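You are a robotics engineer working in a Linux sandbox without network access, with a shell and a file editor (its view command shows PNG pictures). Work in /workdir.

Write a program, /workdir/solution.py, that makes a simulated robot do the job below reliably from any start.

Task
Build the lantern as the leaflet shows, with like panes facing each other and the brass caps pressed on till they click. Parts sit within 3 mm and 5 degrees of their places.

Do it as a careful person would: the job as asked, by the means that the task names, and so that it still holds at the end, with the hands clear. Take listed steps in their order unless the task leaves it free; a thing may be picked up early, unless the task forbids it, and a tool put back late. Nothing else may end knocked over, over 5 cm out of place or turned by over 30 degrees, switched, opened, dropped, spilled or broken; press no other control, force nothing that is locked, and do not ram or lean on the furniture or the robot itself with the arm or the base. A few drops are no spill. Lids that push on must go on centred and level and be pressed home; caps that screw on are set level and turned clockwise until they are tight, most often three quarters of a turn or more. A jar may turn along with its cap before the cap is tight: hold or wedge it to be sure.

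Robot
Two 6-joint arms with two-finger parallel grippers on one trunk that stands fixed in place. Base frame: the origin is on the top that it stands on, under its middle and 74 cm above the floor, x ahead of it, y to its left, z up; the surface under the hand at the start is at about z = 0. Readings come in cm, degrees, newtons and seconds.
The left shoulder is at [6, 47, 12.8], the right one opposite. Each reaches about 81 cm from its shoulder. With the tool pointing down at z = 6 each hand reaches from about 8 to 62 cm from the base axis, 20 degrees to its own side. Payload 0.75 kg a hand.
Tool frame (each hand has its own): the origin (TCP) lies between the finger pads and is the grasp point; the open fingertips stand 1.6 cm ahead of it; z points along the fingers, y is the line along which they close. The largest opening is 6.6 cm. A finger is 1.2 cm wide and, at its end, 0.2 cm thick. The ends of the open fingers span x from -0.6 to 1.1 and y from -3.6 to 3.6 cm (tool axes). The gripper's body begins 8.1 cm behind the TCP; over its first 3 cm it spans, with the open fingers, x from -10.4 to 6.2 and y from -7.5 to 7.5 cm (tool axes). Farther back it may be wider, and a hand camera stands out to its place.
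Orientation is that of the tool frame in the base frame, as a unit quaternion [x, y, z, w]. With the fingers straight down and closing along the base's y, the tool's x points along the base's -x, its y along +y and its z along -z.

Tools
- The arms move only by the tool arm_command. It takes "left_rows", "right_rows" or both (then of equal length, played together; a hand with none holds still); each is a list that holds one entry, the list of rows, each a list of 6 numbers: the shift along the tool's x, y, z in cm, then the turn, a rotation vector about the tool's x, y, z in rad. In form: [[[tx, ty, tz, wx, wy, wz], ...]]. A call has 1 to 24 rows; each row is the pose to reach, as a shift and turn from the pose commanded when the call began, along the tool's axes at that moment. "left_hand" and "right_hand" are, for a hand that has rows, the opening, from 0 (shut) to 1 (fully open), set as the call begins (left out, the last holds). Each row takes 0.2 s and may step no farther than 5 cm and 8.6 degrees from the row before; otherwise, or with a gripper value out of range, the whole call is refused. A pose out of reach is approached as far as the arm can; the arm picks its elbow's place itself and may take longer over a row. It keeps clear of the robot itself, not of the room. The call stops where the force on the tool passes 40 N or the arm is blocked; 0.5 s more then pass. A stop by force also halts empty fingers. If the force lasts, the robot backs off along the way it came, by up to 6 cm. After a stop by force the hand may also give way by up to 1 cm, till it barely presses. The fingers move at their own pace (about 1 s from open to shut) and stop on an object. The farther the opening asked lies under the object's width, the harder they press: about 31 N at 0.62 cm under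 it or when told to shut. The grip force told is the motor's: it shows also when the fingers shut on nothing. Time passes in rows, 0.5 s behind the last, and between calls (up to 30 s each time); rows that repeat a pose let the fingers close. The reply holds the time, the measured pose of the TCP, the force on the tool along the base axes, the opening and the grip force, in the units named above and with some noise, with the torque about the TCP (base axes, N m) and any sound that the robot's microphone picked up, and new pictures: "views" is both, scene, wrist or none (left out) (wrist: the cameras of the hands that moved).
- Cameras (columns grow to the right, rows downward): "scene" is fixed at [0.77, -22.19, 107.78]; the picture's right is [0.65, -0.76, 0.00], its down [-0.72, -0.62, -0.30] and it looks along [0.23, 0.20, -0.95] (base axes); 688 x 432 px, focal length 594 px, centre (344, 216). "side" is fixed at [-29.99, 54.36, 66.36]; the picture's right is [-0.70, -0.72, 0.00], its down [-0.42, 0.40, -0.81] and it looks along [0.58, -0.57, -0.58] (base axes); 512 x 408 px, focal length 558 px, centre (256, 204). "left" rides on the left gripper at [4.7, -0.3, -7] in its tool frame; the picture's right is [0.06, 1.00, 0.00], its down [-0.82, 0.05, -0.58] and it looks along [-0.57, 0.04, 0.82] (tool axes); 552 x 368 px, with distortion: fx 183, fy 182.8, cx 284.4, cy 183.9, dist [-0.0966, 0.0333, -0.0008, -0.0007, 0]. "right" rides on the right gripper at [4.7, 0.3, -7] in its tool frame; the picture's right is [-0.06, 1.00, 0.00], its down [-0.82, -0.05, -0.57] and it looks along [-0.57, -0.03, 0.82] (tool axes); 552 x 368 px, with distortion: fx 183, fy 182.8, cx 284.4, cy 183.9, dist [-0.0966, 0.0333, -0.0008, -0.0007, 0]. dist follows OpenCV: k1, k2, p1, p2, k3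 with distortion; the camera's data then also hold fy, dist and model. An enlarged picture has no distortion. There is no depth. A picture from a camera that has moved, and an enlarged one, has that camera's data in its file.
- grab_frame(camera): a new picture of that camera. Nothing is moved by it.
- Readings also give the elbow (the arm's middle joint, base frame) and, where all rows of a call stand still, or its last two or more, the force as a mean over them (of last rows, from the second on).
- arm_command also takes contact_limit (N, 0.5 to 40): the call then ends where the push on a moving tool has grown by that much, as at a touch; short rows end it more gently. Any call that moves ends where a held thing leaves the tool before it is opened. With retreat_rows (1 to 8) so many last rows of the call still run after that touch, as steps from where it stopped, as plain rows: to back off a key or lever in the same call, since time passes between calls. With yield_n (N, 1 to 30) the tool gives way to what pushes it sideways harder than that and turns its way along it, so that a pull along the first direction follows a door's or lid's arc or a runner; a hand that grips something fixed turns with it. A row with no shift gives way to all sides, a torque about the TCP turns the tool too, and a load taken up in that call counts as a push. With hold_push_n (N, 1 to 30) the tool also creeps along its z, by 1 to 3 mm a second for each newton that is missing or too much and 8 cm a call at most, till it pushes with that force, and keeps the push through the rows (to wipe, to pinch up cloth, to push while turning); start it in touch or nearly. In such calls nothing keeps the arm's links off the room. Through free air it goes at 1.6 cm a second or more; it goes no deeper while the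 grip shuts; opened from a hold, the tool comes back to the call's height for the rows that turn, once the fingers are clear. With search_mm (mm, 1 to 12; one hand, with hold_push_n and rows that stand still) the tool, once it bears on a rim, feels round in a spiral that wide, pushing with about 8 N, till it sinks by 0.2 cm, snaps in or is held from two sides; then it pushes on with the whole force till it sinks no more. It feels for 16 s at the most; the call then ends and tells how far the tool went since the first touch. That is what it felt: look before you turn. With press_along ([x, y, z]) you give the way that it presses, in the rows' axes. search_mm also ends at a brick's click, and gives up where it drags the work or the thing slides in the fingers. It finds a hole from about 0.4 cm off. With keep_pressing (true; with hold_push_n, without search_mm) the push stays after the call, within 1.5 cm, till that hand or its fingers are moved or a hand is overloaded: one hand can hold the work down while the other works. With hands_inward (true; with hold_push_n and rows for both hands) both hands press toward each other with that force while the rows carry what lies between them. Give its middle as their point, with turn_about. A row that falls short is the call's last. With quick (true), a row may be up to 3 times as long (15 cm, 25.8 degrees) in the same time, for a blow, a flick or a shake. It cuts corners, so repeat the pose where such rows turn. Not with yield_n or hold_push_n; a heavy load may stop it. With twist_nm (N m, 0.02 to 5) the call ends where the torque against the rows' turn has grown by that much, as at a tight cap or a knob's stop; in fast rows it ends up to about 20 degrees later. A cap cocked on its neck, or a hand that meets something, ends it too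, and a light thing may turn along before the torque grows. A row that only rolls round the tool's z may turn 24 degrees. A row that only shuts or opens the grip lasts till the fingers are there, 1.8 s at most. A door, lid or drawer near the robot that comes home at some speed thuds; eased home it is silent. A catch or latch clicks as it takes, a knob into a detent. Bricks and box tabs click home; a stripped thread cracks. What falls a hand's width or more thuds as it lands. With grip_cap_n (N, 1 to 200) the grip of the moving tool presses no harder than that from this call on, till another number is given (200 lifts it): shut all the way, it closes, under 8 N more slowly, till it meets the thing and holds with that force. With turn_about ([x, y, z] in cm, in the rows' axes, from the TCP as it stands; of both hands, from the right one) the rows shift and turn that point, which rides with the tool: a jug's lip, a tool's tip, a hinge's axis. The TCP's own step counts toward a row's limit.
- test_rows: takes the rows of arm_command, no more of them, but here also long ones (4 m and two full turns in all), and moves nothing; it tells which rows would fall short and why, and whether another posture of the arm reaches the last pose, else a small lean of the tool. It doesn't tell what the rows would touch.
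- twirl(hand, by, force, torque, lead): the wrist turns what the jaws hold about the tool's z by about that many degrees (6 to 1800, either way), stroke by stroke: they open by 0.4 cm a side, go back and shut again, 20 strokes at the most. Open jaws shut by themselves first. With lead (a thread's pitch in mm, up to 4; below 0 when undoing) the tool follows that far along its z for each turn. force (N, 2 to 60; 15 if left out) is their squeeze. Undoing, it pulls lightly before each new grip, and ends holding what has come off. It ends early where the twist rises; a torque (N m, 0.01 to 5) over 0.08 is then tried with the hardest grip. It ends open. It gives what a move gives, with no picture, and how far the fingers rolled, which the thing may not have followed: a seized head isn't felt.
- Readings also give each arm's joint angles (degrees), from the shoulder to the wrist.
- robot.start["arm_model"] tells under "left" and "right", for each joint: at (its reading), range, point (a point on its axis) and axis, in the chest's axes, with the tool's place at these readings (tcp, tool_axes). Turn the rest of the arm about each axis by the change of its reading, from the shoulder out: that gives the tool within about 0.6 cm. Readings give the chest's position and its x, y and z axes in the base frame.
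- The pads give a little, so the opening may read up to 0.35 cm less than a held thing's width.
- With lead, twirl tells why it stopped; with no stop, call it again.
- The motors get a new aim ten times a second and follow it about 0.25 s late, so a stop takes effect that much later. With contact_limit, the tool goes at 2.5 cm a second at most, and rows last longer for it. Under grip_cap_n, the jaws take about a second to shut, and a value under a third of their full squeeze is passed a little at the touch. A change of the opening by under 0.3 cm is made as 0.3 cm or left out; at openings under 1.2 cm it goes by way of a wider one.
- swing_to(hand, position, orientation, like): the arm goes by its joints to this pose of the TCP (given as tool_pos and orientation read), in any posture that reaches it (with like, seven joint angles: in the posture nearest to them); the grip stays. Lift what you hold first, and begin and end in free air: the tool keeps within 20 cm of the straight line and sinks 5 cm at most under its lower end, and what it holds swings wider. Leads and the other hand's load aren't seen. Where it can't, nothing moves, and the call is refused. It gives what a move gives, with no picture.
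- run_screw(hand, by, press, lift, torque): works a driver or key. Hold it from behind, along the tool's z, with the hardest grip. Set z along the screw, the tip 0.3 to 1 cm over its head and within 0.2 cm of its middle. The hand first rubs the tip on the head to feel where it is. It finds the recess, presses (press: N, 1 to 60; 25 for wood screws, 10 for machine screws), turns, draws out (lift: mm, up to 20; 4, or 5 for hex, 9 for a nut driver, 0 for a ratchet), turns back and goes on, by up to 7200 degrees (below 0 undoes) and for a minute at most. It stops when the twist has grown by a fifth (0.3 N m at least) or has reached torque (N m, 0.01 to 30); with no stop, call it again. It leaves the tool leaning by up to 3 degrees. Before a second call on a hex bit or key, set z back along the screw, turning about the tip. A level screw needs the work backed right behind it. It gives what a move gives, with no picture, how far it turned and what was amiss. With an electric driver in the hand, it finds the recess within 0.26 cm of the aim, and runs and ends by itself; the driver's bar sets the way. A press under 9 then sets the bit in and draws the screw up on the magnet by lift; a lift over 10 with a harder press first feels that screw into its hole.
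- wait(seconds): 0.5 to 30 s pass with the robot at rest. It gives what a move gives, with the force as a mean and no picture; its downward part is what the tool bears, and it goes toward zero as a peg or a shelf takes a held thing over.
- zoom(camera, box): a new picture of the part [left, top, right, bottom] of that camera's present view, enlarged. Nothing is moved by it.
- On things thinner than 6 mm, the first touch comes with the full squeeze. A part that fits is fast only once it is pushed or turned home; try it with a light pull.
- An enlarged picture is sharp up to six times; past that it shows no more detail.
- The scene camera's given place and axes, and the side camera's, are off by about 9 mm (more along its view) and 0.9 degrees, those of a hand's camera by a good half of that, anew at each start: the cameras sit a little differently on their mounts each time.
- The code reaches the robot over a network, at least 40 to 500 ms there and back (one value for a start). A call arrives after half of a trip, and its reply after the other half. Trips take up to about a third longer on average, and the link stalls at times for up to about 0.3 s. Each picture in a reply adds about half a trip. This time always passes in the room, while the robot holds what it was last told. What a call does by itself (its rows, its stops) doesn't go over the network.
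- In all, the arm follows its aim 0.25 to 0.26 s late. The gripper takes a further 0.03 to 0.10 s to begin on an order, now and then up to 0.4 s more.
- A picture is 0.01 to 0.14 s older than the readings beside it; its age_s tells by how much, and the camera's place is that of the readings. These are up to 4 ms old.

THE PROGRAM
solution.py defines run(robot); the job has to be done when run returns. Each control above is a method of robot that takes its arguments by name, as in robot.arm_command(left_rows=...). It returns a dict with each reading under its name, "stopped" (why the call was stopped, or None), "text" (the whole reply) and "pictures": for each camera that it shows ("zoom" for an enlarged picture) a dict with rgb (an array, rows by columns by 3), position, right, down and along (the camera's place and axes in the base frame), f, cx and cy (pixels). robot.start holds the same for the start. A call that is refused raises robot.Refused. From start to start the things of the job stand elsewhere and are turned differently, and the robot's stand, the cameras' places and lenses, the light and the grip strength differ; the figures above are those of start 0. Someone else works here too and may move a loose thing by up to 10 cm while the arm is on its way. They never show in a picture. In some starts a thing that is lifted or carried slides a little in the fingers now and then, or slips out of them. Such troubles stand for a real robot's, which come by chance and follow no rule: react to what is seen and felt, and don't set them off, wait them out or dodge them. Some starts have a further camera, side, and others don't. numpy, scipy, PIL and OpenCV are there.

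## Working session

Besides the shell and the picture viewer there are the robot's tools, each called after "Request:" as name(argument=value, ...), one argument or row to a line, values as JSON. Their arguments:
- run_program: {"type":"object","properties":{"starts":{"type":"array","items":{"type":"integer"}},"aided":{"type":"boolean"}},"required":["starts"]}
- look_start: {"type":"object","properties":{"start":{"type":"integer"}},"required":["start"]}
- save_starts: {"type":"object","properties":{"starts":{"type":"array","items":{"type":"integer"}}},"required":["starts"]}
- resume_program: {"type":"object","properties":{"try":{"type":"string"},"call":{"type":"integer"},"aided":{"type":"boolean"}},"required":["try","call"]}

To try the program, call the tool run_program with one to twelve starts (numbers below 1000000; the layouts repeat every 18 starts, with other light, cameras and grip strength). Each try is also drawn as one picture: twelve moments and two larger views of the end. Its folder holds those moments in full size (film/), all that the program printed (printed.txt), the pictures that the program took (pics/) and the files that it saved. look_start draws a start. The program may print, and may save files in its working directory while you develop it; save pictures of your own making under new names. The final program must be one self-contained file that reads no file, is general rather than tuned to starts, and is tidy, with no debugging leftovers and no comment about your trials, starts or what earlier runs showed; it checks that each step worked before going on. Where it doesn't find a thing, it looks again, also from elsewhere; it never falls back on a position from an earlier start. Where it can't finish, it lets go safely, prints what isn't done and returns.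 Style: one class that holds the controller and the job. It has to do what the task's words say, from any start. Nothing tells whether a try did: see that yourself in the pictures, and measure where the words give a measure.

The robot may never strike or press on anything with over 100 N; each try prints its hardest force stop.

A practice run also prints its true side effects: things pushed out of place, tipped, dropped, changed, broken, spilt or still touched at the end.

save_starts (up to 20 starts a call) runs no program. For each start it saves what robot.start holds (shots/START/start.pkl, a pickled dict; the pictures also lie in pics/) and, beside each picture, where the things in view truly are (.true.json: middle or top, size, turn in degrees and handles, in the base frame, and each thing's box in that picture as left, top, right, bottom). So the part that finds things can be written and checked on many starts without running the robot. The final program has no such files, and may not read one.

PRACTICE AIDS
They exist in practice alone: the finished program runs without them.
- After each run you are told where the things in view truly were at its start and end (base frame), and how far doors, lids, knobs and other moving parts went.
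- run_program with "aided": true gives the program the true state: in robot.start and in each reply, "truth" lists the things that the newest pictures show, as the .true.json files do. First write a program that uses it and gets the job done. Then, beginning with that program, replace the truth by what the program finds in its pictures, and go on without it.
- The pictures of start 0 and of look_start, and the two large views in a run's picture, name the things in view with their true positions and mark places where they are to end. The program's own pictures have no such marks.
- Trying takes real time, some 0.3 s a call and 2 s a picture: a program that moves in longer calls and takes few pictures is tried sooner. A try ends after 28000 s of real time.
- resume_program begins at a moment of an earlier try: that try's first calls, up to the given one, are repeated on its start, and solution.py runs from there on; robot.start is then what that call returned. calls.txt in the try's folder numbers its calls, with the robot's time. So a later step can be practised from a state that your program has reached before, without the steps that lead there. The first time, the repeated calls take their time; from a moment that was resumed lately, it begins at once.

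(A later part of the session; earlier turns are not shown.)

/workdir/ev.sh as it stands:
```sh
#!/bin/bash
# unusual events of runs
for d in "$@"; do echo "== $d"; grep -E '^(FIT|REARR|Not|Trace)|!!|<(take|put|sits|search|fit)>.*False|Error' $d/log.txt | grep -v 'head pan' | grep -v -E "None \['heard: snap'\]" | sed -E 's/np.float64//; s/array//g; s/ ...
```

Request:
run_program(
  starts=[241,259,247,233,234,235,236,237,238,239,240,242],
)

```text
start 241: the program ran to its end; ended at 1069 s after 556 calls; force stops 0; side effects: none; picture: runs/043_start241/film.png
truly, at the start (base frame, cm): battery candle middle [9.8, -0.8, 3.0], turned 45.0 degrees; grooved post middle [37.0, 28.0, 8.8], turned -90.0 degrees; grooved post middle [37.0, 21.5, 8.8], turned -90.0 degrees; grooved post middle [37.0, 15.0, 8.8], turned -90.0 degrees; grooved post middle [37.0, 8.5, 8.8], turned -90.0 degrees; orange resin pane middle [36.0, -24.5, 6.6], turned 0.0 degrees; teal resin pane middle [36.0, -30.7, 6.6], turned 0.0 degrees; orange resin pane middle [36.0, -36.9, 6.6], turned 0.0 degrees; teal resin pane middle [36.0, -43.1, 6.6], turned 0.0 degrees; lantern top frame middle [23.0, 20.0, 3.0], turned -90.0 degrees; lantern lid middle [38.9, -49.7, 3.0], turned 168.0 degrees; brass cap middle [39.1, -20.9, 2.4], turned 59.0 degrees; brass cap middle [17.6, -33.6, 2.4], turned 125.0 degrees; brass cap middle [9.7, -30.3, 1.0], turned 112.0 degrees; brass cap middle [11.2, -35.4, 1.0], turned 148.0 degrees; lantern base middle [28.5, -8.0, 2.9], turned -90.0 degrees
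truly, at the end (base frame, cm): grooved post middle [23.5, -13.0, 9.8], turned 0.0 degrees; grooved post middle [23.5, -3.0, 9.8], turned -90.0 degrees; grooved post middle [33.5, -3.0, 9.8], turned -180.0 degrees; grooved post middle [33.5, -13.0, 9.8], turned 90.0 degrees; orange resin pane middle [28.5, -3.0, 9.4], turned 0.0 degrees; teal resin pane middle [33.6, -7.9, 9.4], turned 90.0 degrees; orange resin pane middle [28.6, -12.9, 9.4], turned 0.0 degrees; teal resin pane middle [23.5, -7.9, 9.4], turned 90.0 degrees; lantern top frame middle [28.5, -8.0, 15.4], turned 90.0 degrees; lantern lid middle [28.5, -8.0, 17.4], turned 102.0 degrees; brass cap middle [33.5, -13.0, 17.1], turned 55.0 degrees; brass cap middle [23.5, -3.0, 17.1], turned -67.0 degrees; brass cap middle [33.5, -3.0, 17.1], turned -54.0 degrees; brass cap middle [23.5, -13.0, 17.1], turned 74.0 degrees; teal pen blank middle [60.5, 54.0, 1.0], turned 90.0 degrees; red t-shirt middle [56.8, 32.7, 3.1], its own corners (two of the hem, then the upper outer ends) [[64.5, 33.4, 0.1], [57.3, 32.4, 0.1], [51.7, 42.8, 0.1], [62.2, 25.2, 0.1]], the middle of its top edge [48.3, 35.1, 0.5], 20% lying open
['The lantern is built.'] snaps 4 cpu 222

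start 259: the program ran to its end; ended at 1241 s after 622 calls; force stops 0; side effects: none; picture: runs/043_start259/film.png
truly, at the start (base frame, cm): battery candle middle [9.8, -0.8, 3.0], turned 45.0 degrees; grooved post middle [37.0, 28.0, 8.8], turned -90.0 degrees; grooved post middle [37.0, 21.5, 8.8], turned -90.0 degrees; grooved post middle [37.0, 15.0, 8.8], turned -90.0 degrees; grooved post middle [37.0, 8.5, 8.8], turned -90.0 degrees; orange resin pane middle [36.0, -24.5, 6.6], turned 0.0 degrees; teal resin pane middle [36.0, -30.7, 6.6], turned 0.0 degrees; orange resin pane middle [36.0, -36.9, 6.6], turned 0.0 degrees; teal resin pane middle [36.0, -43.1, 6.6], turned 0.0 degrees; lantern top frame middle [23.0, 20.0, 3.0], turned -90.0 degrees; lantern lid middle [38.9, -49.7, 3.0], turned 168.0 degrees; brass cap middle [39.1, -20.9, 2.4], turned 59.0 degrees; brass cap middle [17.6, -33.6, 2.4], turned 125.0 degrees; brass cap middle [9.7, -30.3, 1.0], turned 112.0 degrees; brass cap middle [11.2, -35.4, 1.0], turned 148.0 degrees; lantern base middle [28.5, -8.0, 2.9], turned -90.0 degrees
truly, at the end (base frame, cm): battery candle middle [28.6, -8.0, 5.5], turned 91.0 degrees; grooved post middle [23.5, -13.0, 9.8], turned 0.0 degrees; grooved post middle [23.5, -3.0, 9.8], turned -90.0 degrees; grooved post middle [33.5, -3.0, 9.8], turned -180.0 degrees; grooved post middle [33.5, -13.0, 9.8], turned 90.0 degrees; orange resin pane middle [28.5, -3.0, 9.4], turned 0.0 degrees; teal resin pane middle [33.5, -8.1, 9.4], turned 90.0 degrees; orange resin pane middle [28.6, -13.0, 9.4], turned 0.0 degrees; teal resin pane middle [23.5, -8.0, 9.4], turned 90.0 degrees; lantern top frame middle [28.5, -8.0, 15.4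], turned 90.0 degrees; lantern lid middle [28.5, -8.0, 17.4], turned 18.0 degrees; brass cap middle [33.5, -13.0, 17.1], turned 112.0 degrees; brass cap middle [23.5, -13.0, 17.1], turned 49.0 degrees; brass cap middle [23.5, -3.0, 17.1], turned -172.0 degrees; brass cap middle [33.5, -3.0, 17.1], turned -76.0 degrees; teal pen blank middle [60.5, 54.0, 1.0], turned 90.0 degrees
['The lantern is built.'] snaps 4 cpu 276

start 247: the program ran to its end; ended at 1239 s after 643 calls; force stops 0; side effects: none; picture: runs/043_start247/film.png
truly, at the start (base frame, cm): battery candle middle [15.1, -7.8, 3.0], turned -64.0 degrees; grooved post middle [42.0, 28.0, 8.8], turned -90.0 degrees; grooved post middle [42.0, 21.5, 8.8], turned -90.0 degrees; grooved post middle [42.0, 15.0, 8.8], turned -90.0 degrees; grooved post middle [42.0, 8.5, 8.8], turned -90.0 degrees; orange resin pane middle [41.0, -24.5, 6.6], turned 0.0 degrees; teal resin pane middle [41.0, -30.7, 6.6], turned 0.0 degrees; orange resin pane middle [41.0, -36.9, 6.6], turned 0.0 degrees; teal resin pane middle [41.0, -43.1, 6.6], turned 0.0 degrees; lantern top frame middle [28.0, 20.0, 3.0], turned -90.0 degrees; lantern lid middle [26.1, -43.4, 3.5], turned -106.0 degrees; brass cap middle [26.3, 4.7, 2.4], turned 80.0 degrees; brass cap middle [23.7, -6.6, 2.5], turned -40.0 degrees; brass cap middle [13.5, -32.0, 0.9], turned 86.0 degrees; brass cap middle [50.0, -44.5, 1.0], turned -168.0 degrees; lantern base middle [33.5, -8.0, 2.9], turned -90.0 degrees
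truly, at the end (base frame, cm): battery candle middle [33.5, -7.9, 5.5], turned -41.0 degrees; grooved post middle [38.5, -13.0, 9.8], turned 90.0 degrees; grooved post middle [28.5, -13.0, 9.8], turned 0.0 degrees; grooved post middle [28.5, -3.0, 9.8], turned -89.0 degrees; grooved post middle [38.5, -3.0, 9.8], turned -180.0 degrees; orange resin pane middle [33.5, -3.0, 9.4], turned 0.0 degrees; teal resin pane middle [38.6, -8.0, 9.4], turned 90.0 degrees; orange resin pane middle [33.6, -12.9, 9.4], turned 0.0 degrees; teal resin pane middle [28.5, -7.9, 9.4], turned 90.0 degrees; lantern top frame middle [33.6, -7.9, 15.4], turned 90.0 degrees; lantern lid middle [33.6, -7.9, 17.4], turned -128.0 degrees; brass cap middle [28.5, -3.0, 17.2], turned -130.0 degrees; brass cap middle [38.5, -3.0, 17.1], turned 53.0 degrees; brass cap middle [28.5, -13.0, 17.1], turned -6.0 degrees; brass cap middle [38.6, -13.0, 17.1], turned -110.0 degrees; red t-shirt middle [61.8, 32.7, 3.1], its own corners (two of the hem, then the upper outer ends) [[69.5, 33.4, 0.1], [62.3, 32.4, 0.1], [56.7, 42.8, 0.1], [67.2, 25.2, 0.1]], the middle of its top edge [53.3, 35.1, 0.5], 20% lying open
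['The lantern is built.'] snaps 4 cpu 303

start 233: the program ran to its end; ended at 1463 s after 668 calls; force stops 0; side effects: none; picture: runs/043_start233/film.png
truly, at the start (base frame, cm): battery candle middle [53.0, 17.0, 2.0], turned 93.0 degrees; grooved post middle [42.0, 28.0, 8.8], turned -90.0 degrees; grooved post middle [42.0, 21.5, 8.8], turned -90.0 degrees; grooved post middle [42.0, 15.0, 8.8], turned -90.0 degrees; grooved post middle [42.0, 8.5, 8.8], turned -90.0 degrees; orange resin pane middle [41.0, -24.5, 6.6], turned 0.0 degrees; teal resin pane middle [41.0, -30.7, 6.6], turned 0.0 degrees; orange resin pane middle [41.0, -36.9, 6.6], turned 0.0 degrees; teal resin pane middle [41.0, -43.1, 6.6], turned 0.0 degrees; lantern top frame middle [28.0, 20.0, 3.0], turned -90.0 degrees; lantern lid middle [23.5, -44.0, 3.5], turned 167.0 degrees; brass cap middle [47.4, -4.8, 2.4], turned 162.0 degrees; brass cap middle [28.9, 2.2, 2.5], turned 88.0 degrees; brass cap middle [18.0, -28.0, 0.9], turned -89.0 degrees; brass cap middle [44.7, -11.9, 2.4], turned 14.0 degrees; lantern base middle [33.5, -8.0, 2.9], turned -90.0 degrees
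truly, at the end (base frame, cm): battery candle middle [33.6, -8.1, 5.5], turned -167.0 degrees; grooved post middle [38.6, -13.0, 9.8], turned 90.0 degrees; grooved post middle [28.5, -3.0, 9.8], turned -90.0 degrees; grooved post middle [38.5, -3.0, 9.8], turned 180.0 degrees; grooved post middle [28.6, -13.0, 9.8], turned 0.0 degrees; orange resin pane middle [33.5, -2.9, 9.4], turned 0.0 degrees; teal resin pane middle [38.6, -8.0, 9.4], turned 90.0 degrees; orange resin pane middle [33.6, -12.9, 9.4], turned 0.0 degrees; teal resin pane middle [28.6, -7.9, 9.4], turned 90.0 degrees; lantern top frame middle [33.5, -8.0, 15.4], turned 90.0 degrees; lantern lid middle [33.5, -8.0, 17.4], turned -44.0 degrees; brass cap middle [28.5, -3.0, 17.1], turned -71.0 degrees; brass cap middle [38.5, -3.0, 17.1], turned 163.0 degrees; brass cap middle [38.6, -13.0, 17.1], turned -133.0 degrees; brass cap middle [28.6, -13.0, 17.1], turned 85.0 degrees; red t-shirt middle [61.7, 32.7, 3.1], its own corners (two of the hem, then the upper outer ends) [[69.5, 33.4, 0.1], [62.3, 32.4, 0.1], [56.7, 42.8, 0.1], [67.1, 25.2, 0.1]], the middle of its top edge [53.3, 35.1, 0.5], 20% lying open
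['The lantern is built.'] snaps 4 cpu 413

start 234: the program ran to its end; ended at 1104 s after 554 calls; force stops 0; side effects: none; picture: runs/043_start234/film.png
truly, at the start (base frame, cm): battery candle middle [31.7, 11.2, 4.4], turned 170.0 degrees; grooved post middle [37.0, 33.0, 8.8], turned -90.0 degrees; grooved post middle [37.0, 26.5, 8.8], turned -90.0 degrees; grooved post middle [37.0, 20.0, 8.8], turned -90.0 degrees; grooved post middle [37.0, 13.5, 8.8], turned -90.0 degrees; orange resin pane middle [36.0, -19.5, 6.6], turned 0.0 degrees; teal resin pane middle [36.0, -25.7, 6.6], turned 0.0 degrees; orange resin pane middle [36.0, -31.9, 6.6], turned 0.0 degrees; teal resin pane middle [36.0, -38.1, 6.6], turned 0.0 degrees; lantern top frame middle [23.0, 25.0, 3.0], turned -90.0 degrees; lantern lid middle [26.1, -19.9, 3.5], turned -175.0 degrees; brass cap middle [22.2, -40.4, 2.4], turned -150.0 degrees; brass cap middle [41.3, -44.7, 1.0], turned 62.0 degrees; brass cap middle [39.1, 6.7, 2.4], turned 16.0 degrees; brass cap middle [40.9, -2.8, 2.4], turned 50.0 degrees; lantern base middle [28.5, -3.0, 2.9], turned -90.0 degrees
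truly, at the end (base frame, cm): battery candle middle [28.6, -3.0, 5.5], turned 174.0 degrees; grooved post middle [23.5, 2.0, 9.8], turned -90.0 degrees; grooved post middle [33.5, 2.0, 9.8], turned -180.0 degrees; grooved post middle [33.5, -8.0, 9.8], turned 90.0 degrees; grooved post middle [23.5, -8.0, 9.8], turned 1.0 degrees; orange resin pane middle [28.6, 2.1, 9.4], turned 0.0 degrees; teal resin pane middle [33.6, -3.0, 9.4], turned 90.0 degrees; orange resin pane middle [28.6, -8.0, 9.4], turned 0.0 degrees; teal resin pane middle [23.5, -3.0, 9.4], turned 90.0 degrees; lantern top frame middle [28.5, -3.0, 15.4], turned 90.0 degrees; lantern lid middle [28.5, -2.9, 17.4], turned 7.0 degrees; brass cap middle [23.5, 2.0, 17.1], turned 78.0 degrees; brass cap middle [33.5, -8.0, 17.1], turned -3.0 degrees; brass cap middle [33.5, 2.0, 17.1], turned 91.0 degrees; brass cap middle [23.5, -8.0, 17.1], turned 138.0 degrees; red t-shirt middle [56.8, 37.7, 3.1], its own corners (two of the hem, then the upper outer ends) [[64.5, 38.4, 0.1], [57.3, 37.4, 0.1], [51.7, 47.8, 0.1], [62.2, 30.2, 0.1]], the middle of its top edge [48.3, 40.1, 0.5], 20% lying open
['The lantern is built.'] snaps 4 cpu 265

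start 235: the program ran to its end; ended at 2203 s after 1271 calls; force stops 1, the hardest at 40 N; side effects: none; picture: runs/043_start235/film.png
truly, at the start (base frame, cm): battery candle middle [9.3, -13.3, 3.0], turned -14.0 degrees; grooved post middle [37.0, 33.0, 8.8], turned -90.0 degrees; grooved post middle [37.0, 26.5, 8.8], turned -90.0 degrees; grooved post middle [37.0, 20.0, 8.8], turned -90.0 degrees; grooved post middle [37.0, 13.5, 8.8], turned -90.0 degrees; orange resin pane middle [36.0, -19.5, 6.6], turned 0.0 degrees; teal resin pane middle [36.0, -25.7, 6.6], turned 0.0 degrees; orange resin pane middle [36.0, -31.9, 6.6], turned 0.0 degrees; teal resin pane middle [36.0, -38.1, 6.6], turned 0.0 degrees; lantern top frame middle [23.0, 25.0, 3.0], turned -90.0 degrees; lantern lid middle [23.7, -19.0, 3.5], turned 32.0 degrees; brass cap middle [37.4, -45.2, 1.0], turned -5.0 degrees; brass cap middle [14.3, -4.9, 2.4], turned -22.0 degrees; brass cap middle [28.4, 7.9, 2.4], turned 81.0 degrees; brass cap middle [15.6, -27.4, 2.4], turned 86.0 degrees; lantern base middle [28.5, -3.0, 2.9], turned -90.0 degrees
truly, at the end (base frame, cm): battery candle middle [28.5, -3.0, 5.5], turned 2.0 degrees; grooved post middle [24.2, 10.3, 3.5], turned -108.0 degrees; grooved post middle [42.4, 5.2, 2.5], turned 0.0 degrees; grooved post middle [33.4, -7.9, 9.8], turned 90.0 degrees; grooved post middle [23.4, -8.1, 9.8], turned 0.0 degrees; orange resin pane middle [28.2, 1.9, 9.4], turned 1.0 degrees; teal resin pane middle [33.7, -2.6, 9.4], turned 87.0 degrees; orange resin pane middle [28.5, -8.0, 9.4], turned 1.0 degrees; teal resin pane middle [23.6, -3.0, 9.4], turned 88.0 degrees; lantern top frame middle [28.2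, -3.0, 15.4], turned -87.0 degrees; lantern lid middle [23.7, -19.0, 3.5], turned 32.0 degrees; brass cap middle [23.4, -8.1, 17.1], turned 159.0 degrees; brass cap middle [23.6, 2.0, 17.0], turned 157.0 degrees; brass cap middle [34.1, 2.2, 17.0], turned -83.0 degrees; brass cap middle [33.4, -7.8, 17.1], turned 131.0 degrees; red t-shirt middle [56.7, 37.7, 3.1], its own corners (two of the hem, then the upper outer ends) [[64.5, 38.4, 0.1], [57.3, 37.4, 0.1], [51.6, 47.8, 0.1], [62.1, 30.2, 0.1]], the middle of its top edge [48.3, 40.1, 0.5], 20% lying open
['Not done: press the caps on, put the lid on.'] snaps 2 cpu 484

start 236: the program ran to its end; ended at 1073 s after 587 calls; force stops 0; side effects: none; picture: runs/043_start236/film.png
truly, at the start (base frame, cm): battery candle middle [25.6, -19.0, 4.5], turned 174.0 degrees; grooved post middle [42.0, 28.0, 8.8], turned -90.0 degrees; grooved post middle [42.0, 21.5, 8.8], turned -90.0 degrees; grooved post middle [42.0, 15.0, 8.8], turned -90.0 degrees; grooved post middle [42.0, 8.5, 8.8], turned -90.0 degrees; orange resin pane middle [41.0, -24.5, 6.6], turned 0.0 degrees; teal resin pane middle [41.0, -30.7, 6.6], turned 0.0 degrees; orange resin pane middle [41.0, -36.9, 6.6], turned 0.0 degrees; teal resin pane middle [41.0, -43.1, 6.6], turned 0.0 degrees; lantern top frame middle [28.0, 20.0, 3.0], turned -90.0 degrees; lantern lid middle [20.3, -38.4, 3.5], turned 41.0 degrees; brass cap middle [14.7, -1.4, 1.0], turned 13.0 degrees; brass cap middle [30.1, -34.3, 2.4], turned 71.0 degrees; brass cap middle [50.9, -35.5, 1.0], turned -23.0 degrees; brass cap middle [43.7, -18.6, 2.4], turned 43.0 degrees; lantern base middle [33.5, -8.0, 2.9], turned -90.0 degrees
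truly, at the end (base frame, cm): battery candle middle [33.5, -8.0, 5.5], turned 174.0 degrees; grooved post middle [38.5, -13.0, 9.8], turned 90.0 degrees; grooved post middle [28.5, -3.0, 9.8], turned -90.0 degrees; grooved post middle [38.5, -3.0, 9.8], turned -180.0 degrees; grooved post middle [28.5, -13.0, 9.8], turned 0.0 degrees; orange resin pane middle [33.5, -3.0, 9.4], turned 0.0 degrees; teal resin pane middle [38.6, -8.0, 9.4], turned 90.0 degrees; orange resin pane middle [33.5, -13.0, 9.4], turned 0.0 degrees; teal resin pane middle [28.5, -8.0, 9.4], turned 90.0 degrees; lantern top frame middle [33.5, -8.0, 15.4], turned 90.0 degrees; lantern lid middle [33.6, -8.0, 17.4], turned -90.0 degrees; brass cap middle [28.5, -3.0, 17.1], turned 87.0 degrees; brass cap middle [28.5, -13.0, 17.1], turned 11.0 degrees; brass cap middle [38.5, -13.0, 17.1], turned 53.0 degrees; brass cap middle [38.5, -3.0, 17.1], turned -35.0 degrees; red t-shirt middle [61.7, 32.7, 3.1], its own corners (two of the hem, then the upper outer ends) [[69.5, 33.4, 0.1], [62.3, 32.4, 0.1], [56.7, 42.8, 0.1], [67.1, 25.2, 0.1]], the middle of its top edge [53.3, 35.1, 0.5], 20% lying open
['The lantern is built.'] snaps 4 cpu 258

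start 237: the program ran to its end; ended at 1368 s after 733 calls; force stops 0; side effects: none; picture: runs/043_start237/film.png
truly, at the start (base frame, cm): battery candle middle [15.1, -25.4, 3.0], turned 6.0 degrees; grooved post middle [42.0, 28.0, 8.8], turned -90.0 degrees; grooved post middle [42.0, 21.5, 8.8], turned -90.0 degrees; grooved post middle [42.0, 15.0, 8.8], turned -90.0 degrees; grooved post middle [42.0, 8.5, 8.8], turned -90.0 degrees; orange resin pane middle [41.0, -24.5, 6.6], turned 0.0 degrees; teal resin pane middle [41.0, -30.7, 6.6], turned 0.0 degrees; orange resin pane middle [41.0, -36.9, 6.6], turned 0.0 degrees; teal resin pane middle [41.0, -43.1, 6.6], turned 0.0 degrees; lantern top frame middle [28.0, 20.0, 3.0], turned -90.0 degrees; lantern lid middle [23.5, -35.4, 3.5], turned -80.0 degrees; brass cap middle [47.3, -17.1, 2.4], turned 148.0 degrees; brass cap middle [42.9, -53.4, 0.9], turned -2.0 degrees; brass cap middle [21.8, -8.3, 2.4], turned 104.0 degrees; brass cap middle [50.2, -33.7, 1.0], turned -104.0 degrees; lantern base middle [33.5, -8.0, 2.9], turned -90.0 degrees
truly, at the end (base frame, cm): battery candle middle [33.5, -7.9, 5.5], turned 35.0 degrees; grooved post middle [38.5, -13.0, 9.8], turned 90.0 degrees; grooved post middle [28.5, -3.0, 9.8], turned -90.0 degrees; grooved post middle [38.5, -3.0, 9.8], turned 180.0 degrees; grooved post middle [28.5, -13.0, 9.8], turned 0.0 degrees; orange resin pane middle [33.5, -3.0, 9.4], turned 0.0 degrees; teal resin pane middle [38.5, -8.1, 9.4], turned 90.0 degrees; orange resin pane middle [33.5, -13.0, 9.4], turned 0.0 degrees; teal resin pane middle [28.5, -8.0, 9.4], turned 90.0 degrees; lantern top frame middle [33.5, -8.0, 15.4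], turned 0.0 degrees; lantern lid middle [33.6, -8.0, 17.4], turned -142.0 degrees; brass cap middle [38.5, -13.0, 17.1], turned 19.0 degrees; brass cap middle [28.5, -13.0, 17.1], turned -37.0 degrees; brass cap middle [38.5, -3.0, 17.1], turned 125.0 degrees; brass cap middle [28.5, -3.0, 17.1], turned 99.0 degrees; red t-shirt middle [61.7, 32.7, 3.1], its own corners (two of the hem, then the upper outer ends) [[69.5, 33.4, 0.1], [62.3, 32.4, 0.1], [56.7, 42.8, 0.1], [67.1, 25.2, 0.1]], the middle of its top edge [53.3, 35.1, 0.5], 20% lying open
['The lantern is built.'] snaps 4 cpu 320

start 238: the program ran to its end; ended at 1198 s after 576 calls; force stops 1, the hardest at 52 N; side effects: none; picture: runs/043_start238/film.png
truly, at the start (base frame, cm): battery candle middle [28.6, 13.2, 4.4], turned 110.0 degrees; grooved post middle [37.0, 33.0, 8.8], turned -90.0 degrees; grooved post middle [37.0, 26.5, 8.8], turned -90.0 degrees; grooved post middle [37.0, 20.0, 8.8], turned -90.0 degrees; grooved post middle [37.0, 13.5, 8.8], turned -90.0 degrees; orange resin pane middle [36.0, -19.5, 6.6], turned 0.0 degrees; teal resin pane middle [36.0, -25.7, 6.6], turned 0.0 degrees; orange resin pane middle [36.0, -31.9, 6.6], turned 0.0 degrees; teal resin pane middle [36.0, -38.1, 6.6], turned 0.0 degrees; lantern top frame middle [23.0, 25.0, 3.0], turned -90.0 degrees; lantern lid middle [19.4, -29.5, 3.5], turned -6.0 degrees; brass cap middle [39.8, -3.5, 2.4], turned -162.0 degrees; brass cap middle [12.6, -27.1, 1.0], turned -61.0 degrees; brass cap middle [26.7, -40.1, 2.4], turned 89.0 degrees; brass cap middle [44.5, -41.8, 1.0], turned 26.0 degrees; lantern base middle [28.5, -3.0, 2.9], turned -90.0 degrees
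truly, at the end (base frame, cm): battery candle middle [28.5, -2.9, 5.5], turned -176.0 degrees; grooved post middle [23.5, 2.0, 9.8], turned -90.0 degrees; grooved post middle [33.5, 2.1, 9.8], turned -180.0 degrees; grooved post middle [33.5, -7.9, 9.8], turned 90.0 degrees; grooved post middle [23.5, -8.0, 9.8], turned 0.0 degrees; orange resin pane middle [28.5, 2.0, 9.4], turned 0.0 degrees; teal resin pane middle [33.5, -2.9, 9.4], turned 90.0 degrees; orange resin pane middle [28.4, -7.9, 9.4], turned 0.0 degrees; teal resin pane middle [23.4, -3.0, 9.4], turned 90.0 degrees; lantern top frame middle [28.5, -2.9, 15.4], turned 90.0 degrees; lantern lid middle [28.5, -2.8, 17.4], turned -149.0 degrees; brass cap middle [23.5, -8.0, 17.1], turned 127.0 degrees; brass cap middle [33.5, 2.1, 17.1], turned 164.0 degrees; brass cap middle [23.5, 2.0, 17.1], turned 14.0 degrees; brass cap middle [33.5, -7.9, 17.1], turned 104.0 degrees; red t-shirt middle [56.7, 37.7, 3.1], its own corners (two of the hem, then the upper outer ends) [[64.5, 38.4, 0.1], [57.3, 37.4, 0.1], [51.6, 47.8, 0.1], [62.1, 30.2, 0.1]], the middle of its top edge [48.3, 40.1, 0.5], 20% lying open
['The lantern is built.'] snaps 4 cpu 276

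start 239: the program ran to its end; ended at 457 s after 107 calls; force stops 0; side effects: none; picture: runs/043_start239/film.png
truly, at the start (base frame, cm): battery candle middle [8.0, -6.5, 2.0], turned -95.0 degrees; grooved post middle [37.0, 33.0, 8.8], turned -90.0 degrees; grooved post middle [37.0, 26.5, 8.8], turned -90.0 degrees; grooved post middle [37.0, 20.0, 8.8], turned -90.0 degrees; grooved post middle [37.0, 13.5, 8.8], turned -90.0 degrees; orange resin pane middle [36.0, -19.5, 6.6], turned 0.0 degrees; teal resin pane middle [36.0, -25.7, 6.6], turned 0.0 degrees; orange resin pane middle [36.0, -31.9, 6.6], turned 0.0 degrees; teal resin pane middle [36.0, -38.1, 6.6], turned 0.0 degrees; lantern top frame middle [23.0, 25.0, 3.0], turned -90.0 degrees; lantern lid middle [12.0, -26.9, 2.9], turned -174.0 degrees; brass cap middle [29.5, 11.5, 2.4], turned -91.0 degrees; brass cap middle [23.2, -26.8, 2.4], turned 150.0 degrees; brass cap middle [39.0, 4.0, 2.4], turned -52.0 degrees; brass cap middle [18.2, -5.8, 2.5], turned -21.0 degrees; lantern base middle [28.5, -3.0, 2.9], turned -90.0 degrees
truly, at the end (base frame, cm): battery candle middle [11.3, -0.9, 2.0], turned 175.0 degrees; grooved post middle [37.0, 33.0, 8.8], turned -90.0 degrees; grooved post middle [37.0, 26.5, 8.8], turned -90.0 degrees; grooved post middle [37.0, 20.0, 8.8], turned -90.0 degrees; grooved post middle [37.0, 13.5, 8.8], turned -90.0 degrees; orange resin pane middle [36.0, -19.5, 6.6], turned 0.0 degrees; teal resin pane middle [36.0, -25.7, 6.6], turned 0.0 degrees; orange resin pane middle [36.0, -31.9, 6.6], turned 0.0 degrees; teal resin pane middle [36.0, -38.1, 6.6], turned 0.0 degrees; lantern top frame middle [23.0, 25.0, 3.0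], turned -90.0 degrees; lantern lid middle [12.0, -26.9, 2.9], turned -174.0 degrees; brass cap middle [29.5, 11.5, 2.4], turned -91.0 degrees; brass cap middle [23.2, -26.8, 2.4], turned 150.0 degrees; brass cap middle [39.0, 4.0, 2.4], turned -52.0 degrees; brass cap middle [18.2, -5.8, 2.5], turned -21.0 degrees; red t-shirt middle [56.8, 37.7, 3.1], its own corners (two of the hem, then the upper outer ends) [[64.5, 38.4, 0.1], [57.3, 37.4, 0.1], [51.7, 47.8, 0.1], [62.2, 30.2, 0.1]], the middle of its top edge [48.3, 40.1, 0.5], 20% lying open
['Not done: set the candle in the base, stand the posts, slide in the panes, lay the top frame on, press the caps on, put the lid on.'] snaps 0 cpu 246

start 240: the program ran to its end; ended at 1153 s after 619 calls; force stops 0; side effects: none; picture: runs/043_start240/film.png
truly, at the start (base frame, cm): battery candle middle [28.3, 6.3, 4.4], turned 30.0 degrees; grooved post middle [42.0, 28.0, 8.8], turned -90.0 degrees; grooved post middle [42.0, 21.5, 8.8], turned -90.0 degrees; grooved post middle [42.0, 15.0, 8.8], turned -90.0 degrees; grooved post middle [42.0, 8.5, 8.8], turned -90.0 degrees; orange resin pane middle [41.0, -24.5, 6.6], turned 0.0 degrees; teal resin pane middle [41.0, -30.7, 6.6], turned 0.0 degrees; orange resin pane middle [41.0, -36.9, 6.6], turned 0.0 degrees; teal resin pane middle [41.0, -43.1, 6.6], turned 0.0 degrees; lantern top frame middle [28.0, 20.0, 3.0], turned -90.0 degrees; lantern lid middle [28.9, -39.8, 3.5], turned -56.0 degrees; brass cap middle [47.6, -39.4, 2.4], turned -97.0 degrees; brass cap middle [17.4, -5.2, 1.0], turned -121.0 degrees; brass cap middle [44.4, -5.0, 2.4], turned 99.0 degrees; brass cap middle [23.0, -13.3, 2.4], turned 17.0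 degrees; lantern base middle [33.5, -8.0, 2.9], turned -90.0 degrees
truly, at the end (base frame, cm): battery candle middle [33.5, -7.9, 5.5], turned 137.0 degrees; grooved post middle [38.5, -12.9, 9.8], turned 90.0 degrees; grooved post middle [28.5, -3.0, 9.8], turned -90.0 degrees; grooved post middle [38.5, -2.9, 9.8], turned 180.0 degrees; grooved post middle [28.5, -12.9, 9.8], turned 0.0 degrees; orange resin pane middle [33.4, -2.9, 9.4], turned 0.0 degrees; teal resin pane middle [38.5, -7.9, 9.4], turned 91.0 degrees; orange resin pane middle [33.6, -12.9, 9.4], turned 0.0 degrees; teal resin pane middle [28.5, -8.0, 9.4], turned 90.0 degrees; lantern top frame middle [33.5, -7.9, 15.4], turned 90.0 degrees; lantern lid middle [33.5, -7.8, 17.4], turned 39.0 degrees; brass cap middle [28.5, -3.0, 17.1], turned -38.0 degrees; brass cap middle [38.5, -12.9, 17.1], turned 117.0 degrees; brass cap middle [28.5, -12.9, 17.1], turned 144.0 degrees; brass cap middle [38.5, -2.9, 17.1], turned 103.0 degrees; red t-shirt middle [61.7, 32.7, 3.1], its own corners (two of the hem, then the upper outer ends) [[69.5, 33.4, 0.1], [62.3, 32.4, 0.1], [56.7, 42.8, 0.1], [67.1, 25.2, 0.1]], the middle of its top edge [53.3, 35.1, 0.5], 20% lying open
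['The lantern is built.'] snaps 4 cpu 299

start 242: the program ran to its end; ended at 1098 s after 524 calls; force stops 0; side effects: none; picture: runs/043_start242/film.png
truly, at the start (base frame, cm): battery candle middle [14.2, -16.1, 4.4], turned -111.0 degrees; grooved post middle [37.0, 28.0, 8.8], turned -90.0 degrees; grooved post middle [37.0, 21.5, 8.8], turned -90.0 degrees; grooved post middle [37.0, 15.0, 8.8], turned -90.0 degrees; grooved post middle [37.0, 8.5, 8.8], turned -90.0 degrees; orange resin pane middle [36.0, -24.5, 6.6], turned 0.0 degrees; teal resin pane middle [36.0, -30.7, 6.6], turned 0.0 degrees; orange resin pane middle [36.0, -36.9, 6.6], turned 0.0 degrees; teal resin pane middle [36.0, -43.1, 6.6], turned 0.0 degrees; lantern top frame middle [23.0, 20.0, 3.0], turned -90.0 degrees; lantern lid middle [11.8, -33.3, 2.9], turned -169.0 degrees; brass cap middle [45.6, -36.3, 1.0], turned 120.0 degrees; brass cap middle [29.0, -32.7, 2.4], turned -44.0 degrees; brass cap middle [29.4, 10.7, 2.4], turned -47.0 degrees; brass cap middle [17.9, -9.8, 2.4], turned -1.0 degrees; lantern base middle [28.5, -8.0, 2.9], turned -90.0 degrees
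truly, at the end (base frame, cm): battery candle middle [28.5, -7.9, 5.5], turned -110.0 degrees; grooved post middle [23.5, -13.0, 9.8], turned 0.0 degrees; grooved post middle [23.5, -3.0, 9.8], turned -90.0 degrees; grooved post middle [33.5, -3.0, 9.8], turned -180.0 degrees; grooved post middle [33.5, -13.0, 9.8], turned 90.0 degrees; orange resin pane middle [28.5, -3.0, 9.4], turned 0.0 degrees; teal resin pane middle [33.5, -8.0, 9.4], turned 90.0 degrees; orange resin pane middle [28.6, -13.1, 9.4], turned 0.0 degrees; teal resin pane middle [23.6, -8.1, 9.4], turned 90.0 degrees; lantern top frame middle [28.5, -8.0, 15.4], turned 90.0 degrees; lantern lid middle [28.6, -8.0, 17.4], turned -125.0 degrees; brass cap middle [23.5, -13.0, 17.1], turned -178.0 degrees; brass cap middle [33.5, -13.0, 17.1], turned 42.0 degrees; brass cap middle [23.5, -3.0, 17.1], turned 121.0 degrees; brass cap middle [33.5, -3.0, 17.1], turned 101.0 degrees; red t-shirt middle [56.8, 32.7, 3.1], its own corners (two of the hem, then the upper outer ends) [[64.5, 33.4, 0.1], [57.3, 32.4, 0.1], [51.7, 42.8, 0.1], [62.2, 25.2, 0.1]], the middle of its top edge [48.3, 35.1, 0.5], 20% lying open
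['The lantern is built.'] snaps 4 cpu 263
```

```bash
cd /workdir; ./ev.sh runs/043_start235 runs/043_start238 runs/043_start239 | cut -c1-120 | head -90
```

```text
== runs/043_start235
  [pane] <sits> t=554..554 -> False
  [cap] !! t=1010 stopped in row 3 (left hand): the force on the tool passed its limit at 40 N (the re
  [cap] <fit> t=823..1494 -> False
  [cap] <sits> t=1802..1802 -> False
  [cap] <fit> t=1585..2196 -> False
  [cap]Not done: press the caps on, put the lid on.
== runs/043_start238
  [candle]REARRANGE cap [11.31 -0.45 1.44] [-18. -18. 0.] [0. 0. 1.] r
  [cap] !! t=1053 stopped in row 1 (right hand): the force on the tool passed its limit at 52 N (the r
  [cap] <take> t=1038..1057 -> False
== runs/043_start239
  [candle]REARRANGE candle [-17.57 -3.75 1.91] [-6. 16. 3.4] [-1. 0. 0
  [candle] <take> t=197..238 -> False
  [candle] <fit> t=197..283 -> False
  [candle]Not done: set the candle in the base, stand the posts, slide
```

```bash
cd /workdir; sed -n '/FIT candle/,$p' runs/043_start239/log.txt | cut -c1-170 | head -80
```

```text
FIT candle [-17.57  -3.75   1.91] None
REARRANGE candle [-17.57  -3.75   1.91] [-6.  16.   3.4] [-1.  0.  0.] left 2.25 [-0.07 -1.    0.  ]
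  <travel> t=197..238 cpu 0.5 -> True
  [49] t=238 left 0.53/261 d0.09 | candle 0.08/89 [ 0.89 -0.37  0.02  0.17  1.17  0.6 ]
   inspect candle 0.08 0.00
  <take> t=197..238 cpu 0.9 -> False
  <post_hand> t=238..243 cpu 0.8 -> True
  <post_hand> t=243..248 cpu 0.6 -> True
  [50] t=248 right 0.81/88 d0.03 left 0.66/184 d0.05 | 
   likeliest candle 1 score 0.09 tint 0.00 [-20.54  -2.88   2.03] [-1.    0.08  0.02] ['right', 'left']
   likeliest candle 1 score 0.09 tint 0.00 [-20.56  -2.82   2.09] [-1.    0.1  -0.02] ['right', 'left']
  <examine> t=238..248 cpu 2.3 -> False
  <travel> t=248..257 cpu 0.2 -> True
  <travel> t=257..265 cpu 0.2 -> True
  [53] t=265 scene 0.74/1186 d0.09 | 
  [54] t=265 scene 0.74/1350 d0.04 | 
  [55] t=265 scene 0.74/1335 d0.06 | 
  [56] t=265 side 0.61/730 d0.28 | 
  [57] t=265 side 0.63/797 d0.29 | 
  [58] t=265 side 0.67/1142 d0.14 | 
  <post_hand> t=265..283 cpu 1.0 -> True
  [59] t=283 scene 0.80/347 d0.23 side 0.72/362 d0.53 left 0.72/329 d0.06 | 
   likeliest candle 13 score 0.93 tint 0.82 [-17.2    2.     2.06] [-0.08 -1.   -0.03] ['scene', 'side', 'left']
   likeliest candle 1 score 0.93 tint 0.84 [-17.2    2.     2.06] [-0.08 -1.   -0.03] ['scene', 'side', 'left']
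  <examine> t=265..283 cpu 4.3 -> True
  <search> t=238..283 cpu 9.6 -> True
FIT candle [-16.96   4.94   2.14] None
  <post_hand> t=283..283 cpu 0.3 -> True
  [62] t=283 scene 0.76/229 d0.22 side 0.70/348 d0.47 left 0.68/233 d0.17 | 
   likeliest candle 1 score 0.89 tint 0.82 [-17.21   2.04   2.09] [-0.09 -1.    0.01] ['scene', 'side', 'left']
   likeliest candle 1 score 0.89 tint 0.82 [-17.21   2.04   2.09] [-0.09 -1.    0.01] ['scene', 'side', 'left']
  <examine> t=283..283 cpu 1.6 -> True
  <search> t=283..283 cpu 1.6 -> True
FIT candle [-16.94   4.97   2.06] None
  <post_hand> t=283..283 cpu 0.5 -> True
  [65] t=283 scene 0.76/229 d0.22 side 0.69/348 d0.47 left 0.63/228 d0.13 | 
   likeliest candle 1 score 0.85 tint 0.79 [-17.21   1.97   2.08] [-0.08 -1.   -0.03] ['scene', 'side', 'left']
   likeliest candle 1 score 0.86 tint 0.79 [-17.21   1.97   2.08] [-0.08 -1.   -0.03] ['scene', 'side', 'left']
  <examine> t=283..283 cpu 2.1 -> True
  <search> t=283..283 cpu 2.1 -> True
FIT candle [-16.96   4.91   2.15] None
  <post_hand> t=283..283 cpu 0.5 -> True
  [68] t=283 scene 0.76/229 d0.22 side 0.70/348 d0.47 left 0.61/230 d0.16 | 
   likeliest candle 1 score 0.85 tint 0.78 [-17.21   1.97   2.07] [-0.08 -1.   -0.03] ['scene', 'side', 'left']
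   likeliest candle 1 score 0.85 tint 0.78 [-17.2    1.98   2.07] [-0.08 -1.   -0.03] ['scene', 'side', 'left']
  <examine> t=283..283 cpu 1.7 -> True
  <search> t=283..283 cpu 1.7 -> True
FIT candle [-16.96   4.92   2.15] None
  <post_hand> t=283..283 cpu 0.4 -> True
  [71] t=283 scene 0.76/229 d0.23 side 0.70/348 d0.47 left 0.62/229 d0.19 | 
   likeliest candle 1 score 0.85 tint 0.78 [-17.2    1.99   2.05] [-0.08 -1.   -0.03] ['scene', 'side', 'left']
   likeliest candle 1 score 0.85 tint 0.78 [-17.2    1.99   2.05] [-0.08 -1.   -0.03] ['scene', 'side', 'left']
  <examine> t=283..283 cpu 1.6 -> True
  <search> t=283..283 cpu 1.6 -> True
FIT candle [-16.96   4.93   2.13] None
  <post_hand> t=283..283 cpu 0.5 -> True
  [74] t=283 scene 0.76/229 d0.23 side 0.70/348 d0.47 left 0.60/228 d0.19 | 
   likeliest candle 1 score 0.85 tint 0.78 [-17.2    1.98   2.05] [-0.08 -1.   -0.03] ['scene', 'side', 'left']
   likeliest candle 1 score 0.86 tint 0.78 [-17.2    1.98   2.06] [-0.08 -1.   -0.03] ['scene', 'side', 'left']
  <examine> t=283..283 cpu 1.8 -> True
  <search> t=283..283 cpu 1.8 -> True
FIT candle [-16.96   4.92   2.13] None
  <post_hand> t=283..283 cpu 0.4 -> True
  [77] t=283 scene 0.76/229 d0.22 side 0.70/348 d0.45 left 0.62/228 d0.19 | 
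   likeliest candle 1 score 0.86 tint 0.78 [-17.21   1.97   2.07] [-0.08 -1.   -0.03] ['scene', 'side', 'left']
   likeliest candle 1 score 0.85 tint 0.78 [-17.21   1.98   2.07] [-0.08 -1.   -0.03] ['scene', 'side', 'left']
  <examine> t=283..283 cpu 1.7 -> True
  <search> t=283..283 cpu 1.7 -> True
FIT candle [-16.96   4.91   2.14] None
  <fit> t=197..283 cpu 199.5 -> False
  <travel> t=283..454 cpu 0.2 -> True
  <travel> t=454..456 cpu 0.0 -> True
Not done: set the candle in the base, stand the posts, slide in the panes, lay the top frame on, press the caps on, put the lid on.
STATE 107 t=456
```

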